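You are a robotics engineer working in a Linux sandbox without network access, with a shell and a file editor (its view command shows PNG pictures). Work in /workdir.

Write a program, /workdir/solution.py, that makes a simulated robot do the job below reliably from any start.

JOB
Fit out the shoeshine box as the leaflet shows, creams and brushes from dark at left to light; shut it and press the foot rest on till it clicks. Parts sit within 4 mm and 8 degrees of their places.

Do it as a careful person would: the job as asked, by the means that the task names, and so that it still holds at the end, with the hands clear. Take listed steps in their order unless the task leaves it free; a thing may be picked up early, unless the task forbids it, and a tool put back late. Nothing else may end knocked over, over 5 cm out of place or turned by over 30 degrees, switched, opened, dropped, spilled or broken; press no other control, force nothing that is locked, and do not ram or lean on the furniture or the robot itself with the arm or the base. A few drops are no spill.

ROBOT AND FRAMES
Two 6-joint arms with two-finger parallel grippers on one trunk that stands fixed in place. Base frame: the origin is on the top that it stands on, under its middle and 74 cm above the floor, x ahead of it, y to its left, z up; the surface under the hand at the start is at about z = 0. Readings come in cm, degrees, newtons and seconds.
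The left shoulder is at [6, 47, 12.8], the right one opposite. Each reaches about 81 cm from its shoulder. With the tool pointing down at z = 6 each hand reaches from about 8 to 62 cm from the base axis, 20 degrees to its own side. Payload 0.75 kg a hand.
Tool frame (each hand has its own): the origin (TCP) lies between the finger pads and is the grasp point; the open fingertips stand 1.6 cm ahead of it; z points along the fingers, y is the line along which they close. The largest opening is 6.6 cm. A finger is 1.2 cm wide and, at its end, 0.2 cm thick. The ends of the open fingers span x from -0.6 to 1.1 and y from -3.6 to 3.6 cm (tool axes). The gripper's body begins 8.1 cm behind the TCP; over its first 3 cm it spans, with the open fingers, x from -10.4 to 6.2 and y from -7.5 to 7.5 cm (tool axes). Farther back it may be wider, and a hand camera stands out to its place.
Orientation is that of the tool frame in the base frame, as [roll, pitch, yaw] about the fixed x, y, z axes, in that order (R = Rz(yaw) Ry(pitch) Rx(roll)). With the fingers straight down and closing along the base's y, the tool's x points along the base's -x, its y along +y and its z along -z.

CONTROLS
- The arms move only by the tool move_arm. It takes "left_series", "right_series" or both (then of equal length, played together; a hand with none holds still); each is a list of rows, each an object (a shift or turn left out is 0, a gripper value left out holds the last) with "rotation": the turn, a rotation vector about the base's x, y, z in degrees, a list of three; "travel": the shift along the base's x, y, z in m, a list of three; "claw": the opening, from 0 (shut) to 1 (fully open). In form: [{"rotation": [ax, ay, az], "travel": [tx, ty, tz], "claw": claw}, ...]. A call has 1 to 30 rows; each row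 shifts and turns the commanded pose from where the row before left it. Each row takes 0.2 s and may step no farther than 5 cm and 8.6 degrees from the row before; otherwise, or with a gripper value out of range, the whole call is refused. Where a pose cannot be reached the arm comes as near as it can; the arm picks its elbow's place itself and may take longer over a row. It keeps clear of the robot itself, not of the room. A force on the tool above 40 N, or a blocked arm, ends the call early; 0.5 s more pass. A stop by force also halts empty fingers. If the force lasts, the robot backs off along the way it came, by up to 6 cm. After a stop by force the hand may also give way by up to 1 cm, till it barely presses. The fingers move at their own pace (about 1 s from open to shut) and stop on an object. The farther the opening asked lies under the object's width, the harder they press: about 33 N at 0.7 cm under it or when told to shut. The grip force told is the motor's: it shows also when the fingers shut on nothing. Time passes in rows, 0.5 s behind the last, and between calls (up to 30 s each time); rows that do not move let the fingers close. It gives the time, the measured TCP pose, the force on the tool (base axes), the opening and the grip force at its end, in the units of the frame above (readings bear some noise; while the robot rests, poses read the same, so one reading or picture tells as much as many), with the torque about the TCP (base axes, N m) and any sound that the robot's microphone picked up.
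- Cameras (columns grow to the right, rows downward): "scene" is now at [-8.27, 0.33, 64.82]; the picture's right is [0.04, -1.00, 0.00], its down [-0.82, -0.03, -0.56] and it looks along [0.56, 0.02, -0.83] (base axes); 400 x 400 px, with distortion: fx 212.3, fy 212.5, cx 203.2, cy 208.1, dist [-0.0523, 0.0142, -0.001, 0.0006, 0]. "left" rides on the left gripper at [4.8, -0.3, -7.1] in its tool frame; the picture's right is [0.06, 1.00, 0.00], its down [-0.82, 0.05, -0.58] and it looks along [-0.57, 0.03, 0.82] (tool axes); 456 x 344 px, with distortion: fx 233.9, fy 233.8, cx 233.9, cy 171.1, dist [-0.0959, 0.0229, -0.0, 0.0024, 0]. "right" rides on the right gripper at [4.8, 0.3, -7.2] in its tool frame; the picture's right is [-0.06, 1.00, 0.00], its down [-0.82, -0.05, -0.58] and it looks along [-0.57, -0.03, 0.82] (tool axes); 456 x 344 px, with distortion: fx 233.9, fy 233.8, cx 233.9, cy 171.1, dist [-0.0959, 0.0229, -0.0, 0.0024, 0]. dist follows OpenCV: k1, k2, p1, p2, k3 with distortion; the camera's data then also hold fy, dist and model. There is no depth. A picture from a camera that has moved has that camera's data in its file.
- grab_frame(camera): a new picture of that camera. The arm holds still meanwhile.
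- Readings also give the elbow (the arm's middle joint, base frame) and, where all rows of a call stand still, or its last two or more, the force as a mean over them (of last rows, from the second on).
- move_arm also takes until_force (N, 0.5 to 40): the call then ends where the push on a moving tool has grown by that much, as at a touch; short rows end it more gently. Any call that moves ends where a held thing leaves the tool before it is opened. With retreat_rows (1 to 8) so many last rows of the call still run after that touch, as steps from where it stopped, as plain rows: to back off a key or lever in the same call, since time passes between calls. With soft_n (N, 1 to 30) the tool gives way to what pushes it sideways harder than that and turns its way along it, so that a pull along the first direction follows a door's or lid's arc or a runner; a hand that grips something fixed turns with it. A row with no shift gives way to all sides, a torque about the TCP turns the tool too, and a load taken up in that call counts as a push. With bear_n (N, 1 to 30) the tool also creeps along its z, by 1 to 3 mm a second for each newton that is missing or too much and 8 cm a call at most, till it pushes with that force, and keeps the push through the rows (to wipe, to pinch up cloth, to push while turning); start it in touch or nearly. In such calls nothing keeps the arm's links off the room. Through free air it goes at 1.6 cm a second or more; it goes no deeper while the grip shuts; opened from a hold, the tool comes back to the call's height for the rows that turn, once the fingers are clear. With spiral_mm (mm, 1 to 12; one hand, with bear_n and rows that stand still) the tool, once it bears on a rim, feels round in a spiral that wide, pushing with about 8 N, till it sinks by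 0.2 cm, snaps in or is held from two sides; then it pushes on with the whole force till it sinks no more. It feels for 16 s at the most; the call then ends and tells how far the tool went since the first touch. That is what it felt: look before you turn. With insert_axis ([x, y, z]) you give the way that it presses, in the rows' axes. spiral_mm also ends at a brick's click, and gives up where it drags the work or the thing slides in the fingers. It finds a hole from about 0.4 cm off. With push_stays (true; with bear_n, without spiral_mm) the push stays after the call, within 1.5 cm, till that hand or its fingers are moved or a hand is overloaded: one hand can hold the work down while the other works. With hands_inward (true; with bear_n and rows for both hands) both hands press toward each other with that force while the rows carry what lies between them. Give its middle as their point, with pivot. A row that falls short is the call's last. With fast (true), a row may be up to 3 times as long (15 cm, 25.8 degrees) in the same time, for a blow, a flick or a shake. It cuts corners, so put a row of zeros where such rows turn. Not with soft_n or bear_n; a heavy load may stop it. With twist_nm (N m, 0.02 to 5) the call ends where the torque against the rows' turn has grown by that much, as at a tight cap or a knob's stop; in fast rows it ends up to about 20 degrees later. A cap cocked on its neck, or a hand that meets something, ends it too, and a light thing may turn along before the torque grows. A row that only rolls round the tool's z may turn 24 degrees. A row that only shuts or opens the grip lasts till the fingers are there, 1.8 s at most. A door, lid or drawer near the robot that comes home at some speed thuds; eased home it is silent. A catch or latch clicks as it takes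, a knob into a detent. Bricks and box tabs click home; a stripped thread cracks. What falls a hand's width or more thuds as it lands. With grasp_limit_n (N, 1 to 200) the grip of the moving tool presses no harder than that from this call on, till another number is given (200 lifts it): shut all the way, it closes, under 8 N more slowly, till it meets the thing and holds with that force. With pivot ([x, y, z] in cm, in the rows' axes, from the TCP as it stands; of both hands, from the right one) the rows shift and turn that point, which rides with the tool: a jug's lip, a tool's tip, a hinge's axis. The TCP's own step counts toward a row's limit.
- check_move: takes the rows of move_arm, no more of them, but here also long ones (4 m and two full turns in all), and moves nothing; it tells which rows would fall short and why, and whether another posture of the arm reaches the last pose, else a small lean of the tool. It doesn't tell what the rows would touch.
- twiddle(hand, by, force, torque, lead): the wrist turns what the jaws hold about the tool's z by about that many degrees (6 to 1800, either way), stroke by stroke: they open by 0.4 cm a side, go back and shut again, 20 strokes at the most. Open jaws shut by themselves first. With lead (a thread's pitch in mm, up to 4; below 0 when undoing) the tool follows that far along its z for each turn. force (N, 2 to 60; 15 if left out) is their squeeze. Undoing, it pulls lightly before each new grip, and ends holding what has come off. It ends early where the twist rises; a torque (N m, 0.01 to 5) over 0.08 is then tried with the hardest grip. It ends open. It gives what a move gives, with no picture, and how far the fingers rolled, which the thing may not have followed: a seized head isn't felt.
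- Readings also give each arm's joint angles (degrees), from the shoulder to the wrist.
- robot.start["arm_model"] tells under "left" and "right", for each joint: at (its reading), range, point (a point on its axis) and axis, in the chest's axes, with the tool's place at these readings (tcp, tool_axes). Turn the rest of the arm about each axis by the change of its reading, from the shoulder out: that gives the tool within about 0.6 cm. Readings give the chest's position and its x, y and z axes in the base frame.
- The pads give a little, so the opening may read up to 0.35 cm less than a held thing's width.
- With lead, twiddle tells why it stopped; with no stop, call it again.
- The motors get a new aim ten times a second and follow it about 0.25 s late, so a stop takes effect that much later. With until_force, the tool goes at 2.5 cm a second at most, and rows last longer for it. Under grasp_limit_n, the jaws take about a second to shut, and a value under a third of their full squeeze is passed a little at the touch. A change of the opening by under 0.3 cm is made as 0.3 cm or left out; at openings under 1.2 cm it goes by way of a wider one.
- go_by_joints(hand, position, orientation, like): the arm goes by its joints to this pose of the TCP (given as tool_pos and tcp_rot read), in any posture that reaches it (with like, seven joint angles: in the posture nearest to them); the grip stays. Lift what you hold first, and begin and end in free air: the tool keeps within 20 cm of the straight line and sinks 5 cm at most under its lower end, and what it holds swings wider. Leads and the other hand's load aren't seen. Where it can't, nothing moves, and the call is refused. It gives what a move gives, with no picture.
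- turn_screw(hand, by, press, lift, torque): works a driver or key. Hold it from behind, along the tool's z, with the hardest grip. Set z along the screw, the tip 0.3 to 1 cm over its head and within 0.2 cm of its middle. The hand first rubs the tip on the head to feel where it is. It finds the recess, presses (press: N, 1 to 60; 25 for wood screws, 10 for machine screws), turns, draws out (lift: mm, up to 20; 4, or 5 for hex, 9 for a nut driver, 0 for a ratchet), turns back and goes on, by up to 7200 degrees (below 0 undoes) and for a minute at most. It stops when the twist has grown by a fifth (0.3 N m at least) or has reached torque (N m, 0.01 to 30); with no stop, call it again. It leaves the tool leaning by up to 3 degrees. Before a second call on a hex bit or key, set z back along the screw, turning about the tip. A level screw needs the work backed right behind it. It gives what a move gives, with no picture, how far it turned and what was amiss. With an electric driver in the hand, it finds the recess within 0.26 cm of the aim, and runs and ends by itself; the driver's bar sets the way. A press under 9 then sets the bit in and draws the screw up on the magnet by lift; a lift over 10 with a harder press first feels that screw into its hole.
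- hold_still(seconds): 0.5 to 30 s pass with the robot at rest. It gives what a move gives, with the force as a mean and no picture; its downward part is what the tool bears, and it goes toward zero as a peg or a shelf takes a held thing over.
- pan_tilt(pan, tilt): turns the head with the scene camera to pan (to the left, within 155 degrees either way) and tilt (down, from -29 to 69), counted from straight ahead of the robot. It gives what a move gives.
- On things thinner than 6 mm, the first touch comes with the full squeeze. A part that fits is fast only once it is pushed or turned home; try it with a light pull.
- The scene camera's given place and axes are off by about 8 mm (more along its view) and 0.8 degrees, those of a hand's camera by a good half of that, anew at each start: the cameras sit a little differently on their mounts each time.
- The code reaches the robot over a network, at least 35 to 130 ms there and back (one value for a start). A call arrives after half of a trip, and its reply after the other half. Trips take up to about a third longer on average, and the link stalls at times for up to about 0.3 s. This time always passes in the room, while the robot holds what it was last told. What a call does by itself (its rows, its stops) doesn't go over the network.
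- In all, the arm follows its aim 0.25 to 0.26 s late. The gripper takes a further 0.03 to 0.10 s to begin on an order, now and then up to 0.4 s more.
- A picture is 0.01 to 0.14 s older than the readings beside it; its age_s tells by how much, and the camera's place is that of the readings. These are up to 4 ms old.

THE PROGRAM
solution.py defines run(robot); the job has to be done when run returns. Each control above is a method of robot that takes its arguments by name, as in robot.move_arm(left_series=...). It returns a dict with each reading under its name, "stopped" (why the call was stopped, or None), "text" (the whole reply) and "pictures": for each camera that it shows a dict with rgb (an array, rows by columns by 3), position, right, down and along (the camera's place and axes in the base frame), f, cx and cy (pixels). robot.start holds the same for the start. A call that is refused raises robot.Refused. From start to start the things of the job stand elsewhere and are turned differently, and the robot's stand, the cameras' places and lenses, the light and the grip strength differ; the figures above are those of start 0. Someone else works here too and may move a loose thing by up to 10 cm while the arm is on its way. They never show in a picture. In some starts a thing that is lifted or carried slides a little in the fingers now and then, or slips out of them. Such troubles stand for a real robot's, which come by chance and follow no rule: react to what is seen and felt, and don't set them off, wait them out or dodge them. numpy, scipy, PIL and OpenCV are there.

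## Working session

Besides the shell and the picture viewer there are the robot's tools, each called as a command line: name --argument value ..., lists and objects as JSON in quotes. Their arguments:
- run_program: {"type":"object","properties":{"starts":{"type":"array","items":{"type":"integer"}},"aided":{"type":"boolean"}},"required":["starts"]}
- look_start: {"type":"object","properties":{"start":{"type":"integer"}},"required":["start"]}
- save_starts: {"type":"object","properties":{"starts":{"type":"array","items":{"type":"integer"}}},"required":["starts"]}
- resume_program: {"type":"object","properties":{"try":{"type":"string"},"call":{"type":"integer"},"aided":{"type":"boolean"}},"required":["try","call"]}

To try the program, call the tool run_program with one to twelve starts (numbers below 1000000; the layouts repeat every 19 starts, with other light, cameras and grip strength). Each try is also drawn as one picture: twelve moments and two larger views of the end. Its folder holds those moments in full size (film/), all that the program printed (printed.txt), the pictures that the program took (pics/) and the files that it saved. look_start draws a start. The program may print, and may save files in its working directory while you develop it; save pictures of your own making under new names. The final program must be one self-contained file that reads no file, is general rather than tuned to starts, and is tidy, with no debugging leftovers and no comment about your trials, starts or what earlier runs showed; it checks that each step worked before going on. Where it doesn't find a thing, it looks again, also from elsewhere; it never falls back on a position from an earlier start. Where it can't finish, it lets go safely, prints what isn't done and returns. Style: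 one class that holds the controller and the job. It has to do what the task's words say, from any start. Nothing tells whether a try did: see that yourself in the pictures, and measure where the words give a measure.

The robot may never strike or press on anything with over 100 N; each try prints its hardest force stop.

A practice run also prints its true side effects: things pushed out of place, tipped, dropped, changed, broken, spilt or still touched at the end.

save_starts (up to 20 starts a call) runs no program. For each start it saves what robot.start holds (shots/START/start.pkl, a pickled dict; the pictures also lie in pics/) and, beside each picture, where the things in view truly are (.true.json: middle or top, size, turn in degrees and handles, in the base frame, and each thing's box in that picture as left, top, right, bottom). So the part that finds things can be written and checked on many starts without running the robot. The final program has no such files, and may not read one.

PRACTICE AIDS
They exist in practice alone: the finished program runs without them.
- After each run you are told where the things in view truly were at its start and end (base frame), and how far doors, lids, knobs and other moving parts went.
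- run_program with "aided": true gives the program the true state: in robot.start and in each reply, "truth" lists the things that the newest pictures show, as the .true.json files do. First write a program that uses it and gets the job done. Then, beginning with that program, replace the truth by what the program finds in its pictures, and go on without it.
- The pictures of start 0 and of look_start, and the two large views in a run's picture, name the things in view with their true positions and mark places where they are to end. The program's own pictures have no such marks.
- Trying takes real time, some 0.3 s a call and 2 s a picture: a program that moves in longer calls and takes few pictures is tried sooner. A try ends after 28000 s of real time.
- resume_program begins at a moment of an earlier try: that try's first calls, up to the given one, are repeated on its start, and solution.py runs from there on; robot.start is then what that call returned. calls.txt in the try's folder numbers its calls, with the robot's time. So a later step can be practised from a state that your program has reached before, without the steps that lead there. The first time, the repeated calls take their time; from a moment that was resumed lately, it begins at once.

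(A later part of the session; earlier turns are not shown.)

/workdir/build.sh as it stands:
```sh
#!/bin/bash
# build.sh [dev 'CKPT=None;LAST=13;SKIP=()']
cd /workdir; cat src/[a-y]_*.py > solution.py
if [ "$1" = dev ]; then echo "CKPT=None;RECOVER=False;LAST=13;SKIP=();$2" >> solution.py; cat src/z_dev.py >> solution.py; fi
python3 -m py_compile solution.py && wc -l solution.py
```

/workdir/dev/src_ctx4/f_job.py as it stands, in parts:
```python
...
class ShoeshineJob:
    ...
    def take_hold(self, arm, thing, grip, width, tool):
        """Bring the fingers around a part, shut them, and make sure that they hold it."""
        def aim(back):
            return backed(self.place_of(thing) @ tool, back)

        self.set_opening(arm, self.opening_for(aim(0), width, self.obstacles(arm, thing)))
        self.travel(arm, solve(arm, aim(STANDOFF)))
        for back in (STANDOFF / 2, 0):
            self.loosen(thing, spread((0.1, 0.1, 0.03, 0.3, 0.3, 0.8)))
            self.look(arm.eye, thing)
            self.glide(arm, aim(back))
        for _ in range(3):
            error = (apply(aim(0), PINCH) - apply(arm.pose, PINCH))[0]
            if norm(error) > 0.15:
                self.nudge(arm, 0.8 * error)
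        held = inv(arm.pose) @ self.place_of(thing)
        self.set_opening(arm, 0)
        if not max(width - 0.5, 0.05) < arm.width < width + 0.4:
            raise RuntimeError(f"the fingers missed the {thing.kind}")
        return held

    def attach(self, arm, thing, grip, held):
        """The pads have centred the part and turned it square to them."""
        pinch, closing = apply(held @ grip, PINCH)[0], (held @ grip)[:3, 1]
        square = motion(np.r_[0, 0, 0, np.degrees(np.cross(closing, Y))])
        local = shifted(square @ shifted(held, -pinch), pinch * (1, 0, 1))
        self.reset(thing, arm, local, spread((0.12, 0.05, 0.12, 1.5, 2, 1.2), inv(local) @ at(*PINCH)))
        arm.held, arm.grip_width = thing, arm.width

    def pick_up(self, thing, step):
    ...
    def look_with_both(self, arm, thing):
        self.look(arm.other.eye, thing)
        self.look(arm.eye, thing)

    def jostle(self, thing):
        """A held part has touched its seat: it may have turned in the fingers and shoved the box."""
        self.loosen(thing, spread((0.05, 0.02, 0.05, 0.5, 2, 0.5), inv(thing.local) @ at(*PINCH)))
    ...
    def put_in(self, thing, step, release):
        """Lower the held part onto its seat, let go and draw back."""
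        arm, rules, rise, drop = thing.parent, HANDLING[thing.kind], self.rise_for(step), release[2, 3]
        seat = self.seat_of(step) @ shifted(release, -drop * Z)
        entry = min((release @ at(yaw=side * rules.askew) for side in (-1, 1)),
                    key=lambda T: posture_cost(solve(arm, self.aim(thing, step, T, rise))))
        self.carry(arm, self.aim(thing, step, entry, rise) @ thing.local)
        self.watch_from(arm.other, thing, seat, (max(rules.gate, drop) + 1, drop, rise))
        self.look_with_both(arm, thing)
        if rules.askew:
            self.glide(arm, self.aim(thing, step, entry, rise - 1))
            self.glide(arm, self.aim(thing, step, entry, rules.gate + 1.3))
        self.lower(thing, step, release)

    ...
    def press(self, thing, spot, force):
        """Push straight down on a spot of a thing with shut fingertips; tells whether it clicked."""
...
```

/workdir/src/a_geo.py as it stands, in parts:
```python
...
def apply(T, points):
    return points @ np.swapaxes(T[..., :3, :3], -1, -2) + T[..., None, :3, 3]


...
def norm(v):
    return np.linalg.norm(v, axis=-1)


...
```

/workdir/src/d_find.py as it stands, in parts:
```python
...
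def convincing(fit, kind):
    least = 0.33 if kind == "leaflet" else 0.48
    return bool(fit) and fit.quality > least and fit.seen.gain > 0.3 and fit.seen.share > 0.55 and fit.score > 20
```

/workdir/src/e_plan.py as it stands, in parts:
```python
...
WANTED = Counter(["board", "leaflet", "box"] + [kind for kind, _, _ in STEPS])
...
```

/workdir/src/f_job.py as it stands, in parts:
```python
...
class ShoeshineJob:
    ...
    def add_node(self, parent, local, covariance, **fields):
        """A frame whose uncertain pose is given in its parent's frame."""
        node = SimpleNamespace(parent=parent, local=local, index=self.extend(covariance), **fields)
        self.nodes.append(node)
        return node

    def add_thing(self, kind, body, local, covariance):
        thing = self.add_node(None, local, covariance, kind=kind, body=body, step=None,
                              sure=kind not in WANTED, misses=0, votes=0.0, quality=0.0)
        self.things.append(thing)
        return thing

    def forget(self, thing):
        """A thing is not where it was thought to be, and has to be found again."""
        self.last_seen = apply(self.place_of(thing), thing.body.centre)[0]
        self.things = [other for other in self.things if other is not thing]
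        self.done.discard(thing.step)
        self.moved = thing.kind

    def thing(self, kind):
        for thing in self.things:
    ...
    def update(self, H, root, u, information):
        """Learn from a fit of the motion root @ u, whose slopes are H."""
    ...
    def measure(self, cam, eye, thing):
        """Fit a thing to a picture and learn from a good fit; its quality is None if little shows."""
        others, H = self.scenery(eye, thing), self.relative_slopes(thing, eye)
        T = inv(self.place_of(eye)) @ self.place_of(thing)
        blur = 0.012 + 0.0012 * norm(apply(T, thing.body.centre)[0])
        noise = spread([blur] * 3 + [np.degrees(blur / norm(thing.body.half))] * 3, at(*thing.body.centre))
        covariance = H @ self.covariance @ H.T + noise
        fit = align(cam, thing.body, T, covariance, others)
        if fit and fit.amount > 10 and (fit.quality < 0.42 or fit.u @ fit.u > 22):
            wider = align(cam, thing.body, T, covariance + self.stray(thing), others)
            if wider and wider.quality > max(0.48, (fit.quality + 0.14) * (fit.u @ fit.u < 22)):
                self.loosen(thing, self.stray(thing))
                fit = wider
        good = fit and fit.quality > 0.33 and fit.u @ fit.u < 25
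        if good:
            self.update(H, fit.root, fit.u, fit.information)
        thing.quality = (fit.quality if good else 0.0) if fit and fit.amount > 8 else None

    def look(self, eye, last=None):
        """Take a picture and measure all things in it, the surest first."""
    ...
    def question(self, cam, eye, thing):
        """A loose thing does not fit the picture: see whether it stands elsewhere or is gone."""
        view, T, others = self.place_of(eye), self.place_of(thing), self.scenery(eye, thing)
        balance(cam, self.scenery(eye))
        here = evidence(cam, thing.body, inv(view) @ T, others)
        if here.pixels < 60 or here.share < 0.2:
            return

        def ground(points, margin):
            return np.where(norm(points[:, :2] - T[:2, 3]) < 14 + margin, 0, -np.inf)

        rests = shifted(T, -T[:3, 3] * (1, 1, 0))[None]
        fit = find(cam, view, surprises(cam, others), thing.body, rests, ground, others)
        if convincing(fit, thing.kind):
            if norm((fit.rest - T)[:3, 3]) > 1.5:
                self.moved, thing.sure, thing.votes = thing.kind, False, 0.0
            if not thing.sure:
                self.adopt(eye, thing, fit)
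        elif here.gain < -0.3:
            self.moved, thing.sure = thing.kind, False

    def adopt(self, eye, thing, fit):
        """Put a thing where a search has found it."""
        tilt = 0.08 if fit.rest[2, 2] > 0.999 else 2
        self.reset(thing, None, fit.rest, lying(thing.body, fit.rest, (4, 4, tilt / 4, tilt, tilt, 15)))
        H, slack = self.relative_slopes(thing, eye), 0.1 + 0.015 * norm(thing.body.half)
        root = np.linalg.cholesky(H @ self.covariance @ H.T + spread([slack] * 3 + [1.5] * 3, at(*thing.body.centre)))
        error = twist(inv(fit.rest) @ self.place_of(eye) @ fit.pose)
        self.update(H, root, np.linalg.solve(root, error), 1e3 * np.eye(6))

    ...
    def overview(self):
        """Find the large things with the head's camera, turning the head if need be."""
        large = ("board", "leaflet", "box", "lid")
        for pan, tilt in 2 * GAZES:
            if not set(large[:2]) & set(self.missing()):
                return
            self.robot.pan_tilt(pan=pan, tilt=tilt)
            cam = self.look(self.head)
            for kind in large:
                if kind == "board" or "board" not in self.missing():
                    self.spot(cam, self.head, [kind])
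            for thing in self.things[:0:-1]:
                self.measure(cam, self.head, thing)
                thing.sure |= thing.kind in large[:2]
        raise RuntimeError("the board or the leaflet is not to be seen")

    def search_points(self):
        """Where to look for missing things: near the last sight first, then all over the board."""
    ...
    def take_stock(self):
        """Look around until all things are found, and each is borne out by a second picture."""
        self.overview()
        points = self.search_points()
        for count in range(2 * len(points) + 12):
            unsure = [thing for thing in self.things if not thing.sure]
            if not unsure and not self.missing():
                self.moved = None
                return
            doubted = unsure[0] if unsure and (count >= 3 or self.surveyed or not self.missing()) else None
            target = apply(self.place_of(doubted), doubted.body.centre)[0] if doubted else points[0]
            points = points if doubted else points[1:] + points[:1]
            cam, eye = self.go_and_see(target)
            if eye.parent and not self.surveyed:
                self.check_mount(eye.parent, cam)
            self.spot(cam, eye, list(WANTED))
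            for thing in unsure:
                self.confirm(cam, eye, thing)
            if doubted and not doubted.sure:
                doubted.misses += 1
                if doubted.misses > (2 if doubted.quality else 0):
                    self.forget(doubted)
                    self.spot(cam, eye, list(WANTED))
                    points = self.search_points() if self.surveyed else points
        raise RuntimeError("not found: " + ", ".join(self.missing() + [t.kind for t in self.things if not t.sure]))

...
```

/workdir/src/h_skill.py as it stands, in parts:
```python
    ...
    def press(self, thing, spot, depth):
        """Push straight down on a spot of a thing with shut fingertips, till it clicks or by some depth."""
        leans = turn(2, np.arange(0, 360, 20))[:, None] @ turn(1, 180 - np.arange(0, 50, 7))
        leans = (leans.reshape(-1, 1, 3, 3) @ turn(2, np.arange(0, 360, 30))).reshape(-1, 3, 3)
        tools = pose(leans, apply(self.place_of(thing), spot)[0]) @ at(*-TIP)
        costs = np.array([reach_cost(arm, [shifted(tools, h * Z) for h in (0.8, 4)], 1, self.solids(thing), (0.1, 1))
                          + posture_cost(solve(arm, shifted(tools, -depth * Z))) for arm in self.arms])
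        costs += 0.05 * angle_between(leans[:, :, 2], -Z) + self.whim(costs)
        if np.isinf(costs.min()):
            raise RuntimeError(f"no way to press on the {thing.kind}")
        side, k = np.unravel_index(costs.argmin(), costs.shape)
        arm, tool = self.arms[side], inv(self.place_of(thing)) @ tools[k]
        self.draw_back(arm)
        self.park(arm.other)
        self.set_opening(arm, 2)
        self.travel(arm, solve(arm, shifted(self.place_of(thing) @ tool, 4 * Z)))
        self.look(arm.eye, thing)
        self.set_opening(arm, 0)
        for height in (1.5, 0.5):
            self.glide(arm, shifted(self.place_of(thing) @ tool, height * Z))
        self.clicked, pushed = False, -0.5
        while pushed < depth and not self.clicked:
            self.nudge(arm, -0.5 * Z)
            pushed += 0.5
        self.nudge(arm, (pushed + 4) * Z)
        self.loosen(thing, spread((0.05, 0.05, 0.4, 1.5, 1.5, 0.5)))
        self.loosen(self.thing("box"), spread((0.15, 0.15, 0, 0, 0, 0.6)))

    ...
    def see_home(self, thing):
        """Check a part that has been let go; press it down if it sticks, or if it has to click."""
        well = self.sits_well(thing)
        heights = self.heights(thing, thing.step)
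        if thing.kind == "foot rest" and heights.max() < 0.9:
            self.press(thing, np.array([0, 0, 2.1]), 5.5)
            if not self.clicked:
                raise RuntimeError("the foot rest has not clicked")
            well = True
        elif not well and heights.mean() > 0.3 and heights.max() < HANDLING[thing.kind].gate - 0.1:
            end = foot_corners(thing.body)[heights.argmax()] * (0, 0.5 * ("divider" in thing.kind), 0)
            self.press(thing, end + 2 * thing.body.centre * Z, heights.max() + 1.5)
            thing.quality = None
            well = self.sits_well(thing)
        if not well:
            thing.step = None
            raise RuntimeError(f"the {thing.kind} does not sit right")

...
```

```bash
cd /workdir; cat > dev/ed.py <<'E'
import glob
def rep(old,new,count=1):
    hits=[f for f in sorted(glob.glob('/workdir/src/*.py')) if old in open(f).read()]
    assert len(hits)==1,(hits,old[:80])
    s=open(hits[0]).read(); assert count==0 or s.count(old)==count,(s.count(old),old[:80])
    open(hits[0],'w').write(s.replace(old,new))
def between(a,b,new):
    hits=[f for f in sorted(glob.glob('/workdir/src/*.py')) if a in open(f).read()]
    assert len(hits)==1,(hits,a[:80])
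    s=open(hits[0]).read(); assert s.count(a)==1,a; i=s.index(a); j=s.index(b,i+1) if b else len(s)
    open(hits[0],'w').write(s[:i]+new+s[j:])
E
python3 - <<'E'
import sys; sys.path.insert(0,'dev')
from ed import *
between('''        if convincing(fit, thing.kind):
            if norm((fit.rest''','''    def adopt(''','''        if convincing(fit, thing.kind):
            old, new = (apply(place, thing.body.corners) for place in (T, fit.rest))
            if norm(old[:, None] - new).min(1).max() > 1.5:
                self.moved, thing.sure, thing.votes = thing.kind, False, 0.0
            self.adopt(eye, thing, fit)
        elif here.gain < -0.3:
            self.moved, thing.sure = thing.kind, False

''')
between('''    def add_thing(self''','''    def forget(''','''    def add_thing(self, kind, body, local, covariance):
        """A thing that was lost comes back as the same frame, so what sits on it comes along."""
        lost = [node for node in self.nodes if getattr(node, "kind", None) == kind and node.lost]
        thing = lost[0] if lost else self.add_node(None, local, covariance, kind=kind)
        vars(thing).update(body=body, step=None, lost=False, sure=kind not in WANTED, misses=0, votes=0.0, quality=None)
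        self.things.append(thing)
        return thing

''')
rep('''        self.moved = thing.kind

''','''        self.moved, thing.lost = thing.kind, True

''')
rep('''        large = ("board", "leaflet", "box", "lid")
''','''        large = ("board", "leaflet", "box", "lid")
        for thing in [thing for thing in self.things if thing.kind == "leaflet" and not thing.sure]:
            self.forget(thing)
''')
rep('''        self.overview()
        points = self.search_points()
        for count in range(2 * len(points) + 12):
''','''        self.overview()
        points = self.search_points()
        for count in range(2 * len(points) + 12):
            self.overview()
''')
rep('''        blur = 0.012 + 0.0012 * norm(apply(T, thing.body.centre)[0])
''','''        blur = 0.012 + (0.003 if eye is self.head else 0.0012) * norm(apply(T, thing.body.centre)[0])
''')
rep('''        self.look(arm.other.eye, thing)
        self.look(arm.eye, thing)
''','''        self.look(arm.other.eye, thing)
        quality = thing.quality
        self.look(arm.eye, thing)
        thing.quality = thing.quality or quality
''')
rep('''        self.look(arm.eye, thing)
        self.look(arm.other.eye, thing)
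''','''        self.look_with_both(arm, thing)
''')
rep("        self.clicked, pushed = False, -0.5\n","        pushed = -0.5\n")
rep("        arm.held, arm.grip_width = thing, arm.width\n","        arm.held, arm.grip_width, self.clicked = thing, arm.width, False\n")
rep('''            self.press(thing, np.array([0, 0, 2.1]), 5.5)
            if not self.clicked:
''','''            if not self.clicked:
                self.press(thing, np.array([0, 0, 2.1]), 5.5)
            if not self.clicked:
''')
E
./build.sh dev 'LAST=0'
```

```text
2080 solution.py
```

run_program --starts '[9,10]' --aided true

```text
start 9: the program ran to its end; ended at 141 s after 77 calls; force stops 0; side effects: none; picture: runs/016_start9/film.png
truly, at the start (base frame, cm): long divider middle [63.0, -1.0, 2.9], turned 90.0 degrees; short divider middle [39.0, 21.0, 2.9], turned 90.0 degrees; short divider middle [39.0, 26.0, 2.9], turned 90.0 degrees; short divider middle [39.0, 31.0, 2.9], turned 90.0 degrees; black shoe cream middle [49.0, 30.5, 3.5], turned 90.0 degrees; brown shoe cream middle [49.0, 38.5, 3.5], turned 90.0 degrees; white shoe cream middle [49.0, 22.5, 3.5], turned 90.0 degrees; black shine brush middle [63.2, 37.5, 2.6], turned 90.0 degrees; cream shine brush middle [56.0, 37.5, 2.6], turned 90.0 degrees; round dauber middle [56.5, 21.0, 5.5], turned 90.0 degrees; round dauber middle [56.5, 27.0, 5.5], turned 90.0 degrees; shoe horn middle [39.0, 39.0, 6.2], turned 90.0 degrees; shoeshine lid middle [50.5, -29.8, 3.7], turned 180.0 degrees; foot rest middle [63.3, 23.1, 2.3], turned 90.0 degrees; shoeshine box leaflet middle [16.7, 3.8, 13.3], turned 87.0 degrees; shoeshine box middle [47.0, -0.2, 4.6], turned 90.0 degrees
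truly, at the end (base frame, cm): long divider middle [47.0, -0.5, 3.7], turned 90.0 degrees; short divider middle [39.0, 21.0, 2.9], turned 90.0 degrees; short divider middle [39.0, 26.0, 2.9], turned 90.0 degrees; short divider middle [39.0, 31.0, 2.9], turned 90.0 degrees; black shoe cream middle [49.0, 30.5, 3.5], turned 90.0 degrees; brown shoe cream middle [49.0, 38.5, 3.5], turned 90.0 degrees; white shoe cream middle [49.0, 22.5, 3.5], turned 90.0 degrees; black shine brush middle [63.2, 37.5, 2.6], turned 90.0 degrees; cream shine brush middle [56.0, 37.5, 2.6], turned 90.0 degrees; round dauber middle [56.5, 21.0, 5.5], turned 90.0 degrees; round dauber middle [56.5, 27.0, 5.5], turned 90.0 degrees; shoe horn middle [39.0, 39.0, 6.2], turned 90.0 degrees; shoeshine lid middle [50.5, -29.8, 3.7], turned 180.0 degrees; foot rest middle [63.3, 23.1, 2.3], turned 90.0 degrees; shoeshine box middle [47.0, -0.2, 4.6], turned 90.0 degrees; blue work board middle [50.5, 4.0, 1.6], turned 90.0 degrees

start 10: the program ran to its end; ended at 237 s after 138 calls; force stops 0; side effects: none; picture: runs/016_start10/film.png
truly, at the start (base frame, cm): long divider middle [63.0, -1.0, 2.9], turned 90.0 degrees; short divider middle [39.0, 21.0, 2.9], turned 90.0 degrees; short divider middle [39.0, 26.0, 2.9], turned 90.0 degrees; short divider middle [39.0, 31.0, 2.9], turned 90.0 degrees; black shoe cream middle [49.0, 30.5, 3.5], turned 90.0 degrees; brown shoe cream middle [49.0, 38.5, 3.5], turned 90.0 degrees; white shoe cream middle [49.0, 22.5, 3.5], turned 90.0 degrees; black shine brush middle [63.2, 37.5, 2.6], turned 90.0 degrees; cream shine brush middle [56.0, 37.5, 2.6], turned 90.0 degrees; round dauber middle [56.5, 21.0, 5.5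], turned 90.0 degrees; round dauber middle [56.5, 27.0, 5.5], turned 90.0 degrees; shoe horn middle [39.0, 39.0, 6.2], turned 90.0 degrees; shoeshine lid middle [50.5, -29.8, 3.7], turned 180.0 degrees; foot rest middle [63.3, 23.1, 2.3], turned 90.0 degrees; shoeshine box leaflet middle [18.6, 2.8, 13.3], turned 88.0 degrees; shoeshine box middle [47.0, -0.2, 4.6], turned 90.0 degrees
truly, at the end (base frame, cm): long divider middle [47.1, -0.7, 3.7], turned 90.0 degrees; short divider middle [39.0, 20.9, 2.9], turned 90.0 degrees; short divider middle [39.0, 25.9, 2.9], turned 90.0 degrees; short divider middle [39.0, 30.9, 2.9], turned 90.0 degrees; black shoe cream middle [49.0, 30.4, 3.5], turned 90.0 degrees; brown shoe cream middle [49.0, 38.4, 3.5], turned 90.0 degrees; white shoe cream middle [49.0, 22.4, 3.5], turned 90.0 degrees; black shine brush middle [63.2, 37.4, 2.6], turned 90.0 degrees; cream shine brush middle [56.0, 37.4, 2.6], turned 90.0 degrees; round dauber middle [56.5, 20.9, 5.5], turned 90.0 degrees; round dauber middle [56.5, 26.9, 5.5], turned 90.0 degrees; shoe horn middle [39.0, 38.9, 6.2], turned 90.0 degrees; shoeshine lid middle [50.5, -29.9, 3.7], turned 180.0 degrees; foot rest middle [63.3, 23.1, 2.3], turned 90.0 degrees; shoeshine box middle [47.1, -0.3, 4.6], turned 90.0 degrees; blue work board middle [50.5, 3.9, 1.6], turned 90.0 degrees
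```

```bash
cd /workdir && ls && wc -l src/* && cat build.sh
```

```text
__pycache__
build.sh
dev
pics
runs
shots
solution.py
src
start0
   132 src/a_geo.py
   239 src/b_model.py
   199 src/c_vision.py
   190 src/d_find.py
   241 src/e_plan.py
   389 src/f_job.py
   163 src/g_move.py
   431 src/h_skill.py
    95 src/z_dev.py
  2079 total
#!/bin/bash
# build.sh [dev 'CKPT=None;LAST=13;SKIP=()']
cd /workdir; cat src/[a-y]_*.py > solution.py
if [ "$1" = dev ]; then echo "CKPT=None;RECOVER=False;LAST=13;SKIP=();$2" >> solution.py; cat src/z_dev.py >> solution.py; fi
python3 -m py_compile solution.py && wc -l solution.py
```

```bash
cd /workdir && cat src/g_move.py
```

```text
    # ---------------------------------------------------------------- moving

    def take_in(self, arm, reply):
        """Note a move's readings; a move that ended early leaves the commanded pose unknown."""
        for each in self.arms:
            self.note(each, tool_reading(reply, each.name))
            each.width = reply[each.name + "_gripper_width"]
        self.clicked |= "snap" in reply["text"] or "click" in reply["text"]
        cut_short = reply["stopped"] or "out of reach" in reply["text"]
        if cut_short:
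            arm.command = arm.reading + arm.lead * ("the measured one" not in reply["text"])
            arm.side, arm.adrift = np.zeros(6), True
        for each in self.arms:
            if each.held and each.width < 0.4 * each.grip_width:
                thing, each.held = each.held, None
                self.forget(thing)
                raise RuntimeError(f"the {thing.kind} has slipped out of the fingers")
        return cut_short

    def anchor(self, arm):
        """Make the commanded pose known by giving it outright."""
        arm.command = np.clip(arm.reading + arm.lead, LOWEST, HIGHEST)
        tool = links(arm, arm.command)[2]
        reply = self.robot.go_by_joints(
            hand=arm.name, position=tool[:3, 3].tolist(), like=np.insert(arm.command, 2, 0).tolist(),
            orientation=Rotation.from_matrix(tool[:3, :3]).as_euler("xyz", degrees=True).tolist())
        arm.adrift = False
        self.take_in(arm, reply)

    def send(self, arm, commands):
        """Play commanded joint angles as rows of shifts and turns."""
        rows, before = [], links(arm, arm.command)[2]
        for T in links(arm, np.clip(commands, LOWEST - 5, HIGHEST + 3))[2]:
            travel, rotation = T[:3, 3] - before[:3, 3], twist(T @ inv(before))[3:]
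            count = int(max(norm(travel) / 4.8, norm(rotation) / 8.4)) + 1
            rows += [{"travel": (travel / count / 100).tolist(), "rotation": (rotation / count).tolist()}] * count
            before = T
        arm.command = solve(arm, before)
        for first in range(0, len(rows), 30):
            reply = self.robot.move_arm(**{arm.name + "_series": rows[first:first + 30]})
            if self.take_in(arm, reply):
                raise RuntimeError(f"the {arm.name} arm was stopped: {reply['stopped'] or 'out of reach'}")

    def set_opening(self, arm, width):
        if width == 0 or abs(width - arm.width) > 0.2:
            self.take_in(arm, self.robot.move_arm(**{arm.name + "_series": [{"claw": min(width / WIDEST, 1.0)}]}))

    def drive(self, arm, path, pace):
        """Follow true joint angles, leading each joint by its friction and its sag."""
        tools = links(arm, path)[2]
        turns = Rotation.from_matrix(tools[1:, :3, :3] @ np.swapaxes(tools[:-1, :3, :3], 1, 2)).magnitude()
        efforts = np.maximum(norm(np.diff(tools[:, :3, 3], axis=0)), np.degrees(turns) / 1.8) / pace
        time = np.linspace(0, 1, int(efforts.sum()) + 3)[1:]
        path = resample(path, efforts, time - 0.05 * np.sin(2 * np.pi * time))
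        path = path - self.offsets(arm, path)
        commands, still, far = [], arm.reading, norm(path[-1] - arm.reading) > 5
        for q in path:
            moves = np.abs(q - still) > 0.1
            arm.side, still = np.where(moves, np.sign(q - still), arm.side), np.where(moves, q, still)
            commands.append(q + arm.lead + arm.side * PLAY)
        self.send(arm, commands + commands[-1:] * int(far))
        arm.lead = np.clip(arm.lead + (1 if far else 0.7) * (path[-1] - arm.reading), -6, 6)

    def straight_path(self, arm, target):
        """The joint angles on the tool's straight way to a pose, or None."""
        rotation, travel = twist(target @ inv(arm.pose))[3:], target[:3, 3] - arm.pose[:3, 3]
        shares = np.linspace(0, 1, 12)[:, None]
        turns = Rotation.from_rotvec(shares * rotation, degrees=True).as_matrix()
        path = solve(arm, pose(turns @ arm.pose[:3, :3], arm.pose[:3, 3] + shares * travel))
        inside = (path > np.minimum(LOWEST - 5, path[0] - 1)) & (path < np.maximum(HIGHEST + 3, path[0] + 1))
        return path if inside.all() and np.abs(np.diff(path, axis=0)).max() < 20 else None

    def glide(self, arm, target, pace=1.0):
        path = self.straight_path(arm, target)
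        if path is None:
            raise RuntimeError(f"the {arm.name} arm cannot move straight there")
        self.drive(arm, path, pace)

    def nudge(self, arm, step):
        """Shift the commanded pose a little; a reversal of the waist needs an extra push."""
        across = turn(2, arm.angles[0])[:, 1]
        if abs(step @ across) > 0.04:
            step = step + 0.2 * across * (np.sign(step @ across) - arm.side[0])
        shares = np.linspace(0, 1, int(norm(step) / 0.55) + 2)[1:, None]
        commands = solve(arm, shifted(links(arm, arm.command)[2], shares * step))
        arm.side = np.clip(arm.side + (commands[-1] - arm.command) / PLAY, -1, 1)
        self.send(arm, commands)

    def wiggle(self, arm, target):
        """Move the held part a little toward a tool pose in a fading circle, which frees the joints."""
        foot, aim = (apply(T, arm.held.local[:3, 3])[0] for T in (arm.pose, target))
        goal = shifted(at(yaw=twist(target @ inv(arm.pose))[5]) @ shifted(arm.pose, -foot), aim)
        goal[:2, 3] = 0.7 * goal[:2, 3] + 0.3 * arm.pose[:2, 3]
        step = solve(arm, goal) - arm.angles - arm.side * PLAY
        rates = (solve(arm, shifted(arm.pose, 0.1 * np.array([X, Y]))) - arm.angles).T @ (10, 10j)
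        time = np.arange(1, 17)[:, None] / 16
        swing = (0.15 * (1 - time) * rates + (1.6 - 0.6 * time) * PLAY * rates / np.abs(rates)) * (time < 1)
        self.send(arm, arm.command + step * np.minimum(2.5 * time, 1) + (swing * np.exp(6.4j * np.pi * time)).real)
        arm.side = np.zeros(6)

    def load(self, arm):
        """The balls of the fingers and of what they hold, in the tool frame."""
        balls = finger_balls(arm.width)[::2]
        if arm.held:
            points = outline(arm.held.body)
            balls = np.r_[balls, np.c_[apply(arm.held.local, points[:, :3]), points[:, 3]]]
        return balls

    def solids(self, *without):
        """The things, and the room beside the board that is left alone."""
        return self.bodies(*without) + [(BESIDE_BOARD, self.place_of(t)) for t in self.things if t.kind == "board"]

    def obstacles(self, arm, *without):
        """What an arm has to keep clear of when it travels."""
        return self.solids(arm.held, *without) + self.arm_bodies(arm.other)

    def travel(self, arm, goal):
        """Go to true joint angles, lifting the arm on the way as far as it needs."""
        if arm.adrift:
            self.anchor(arm)
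        lifts = np.outer((0, 5, 11, 19, 32), np.eye(6)[1])
        routes = np.array([(arm.angles, arm.angles - a, goal - b, goal) for a in lifts for b in lifts])
        route = best_route(arm, routes, self.load(arm), self.obstacles(arm))
        if route is None:
            raise RuntimeError(f"no free way for the {arm.name} arm")
        lengths = norm(np.diff(route, axis=0) * LEVERS)
        self.drive(arm, resample(route, lengths, np.linspace(0, 1, 120)), 3.0)

    def park(self, arm):
        goal = PARKED + np.clip(arm.angles, -60, 60) * (0, 0, 0, 0.5, 0, 1)
        if norm((goal - arm.angles)[:3]) > 8:
            self.travel(arm, goal)

    def raise_arms(self):
        for arm in self.arms:
            for goal in (np.r_[arm.angles[0], PARKED[1:3], arm.angles[3:]], PARKED):
                self.drive(arm, np.linspace(arm.angles, goal, 20), 3.0)
            self.anchor(arm)

    def draw_back(self, arm):
        """Get a hand out of close quarters by the straight ways that leave it most room."""
        for _ in range(3):
            obstacles, load, best = self.obstacles(arm), self.load(arm), (0.0, None)
            balls = np.r_[load, PALM_BALLS]
            now = clearance(obstacles, arm.pose, balls, 4)
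            for way in unit(np.array([Z, -arm.pose[:3, 2], Z - arm.pose[:3, 2], Z - X, Z + Y, Z - Y])):
                path = self.straight_path(arm, shifted(arm.pose, 5 * way))
                if now < 2.5 and path is not None:
                    upper, fore, tool = links(arm, path)
                    room = np.minimum(clearance(obstacles, tool, balls, 4), arm_clearance(obstacles, upper, fore) + 1)
                    gain = room[-1] - room[0] + 0.3 * way[2] - 5 * max(min(room[0], 0.5) - room.min() - 0.1, 0)
                    best = max(best, (gain, path), key=lambda option: option[0])
            if best[1] is None:
                return
            self.drive(arm, best[1], 1.0)

    def opening_for(self, tool, width, obstacles):
        """The widest useful opening around a part that leaves the fingers some room."""
        spares = np.array([2.0, 1.5, 1.1, 0.8, 0.5])
        openings = np.clip(width + spares, 1.25, WIDEST)
        room = clearance(obstacles[2:], tool, finger_balls(openings), 2)
        return openings[np.argmax(np.minimum(spares / 2, room) + 0.01 * spares)]
```

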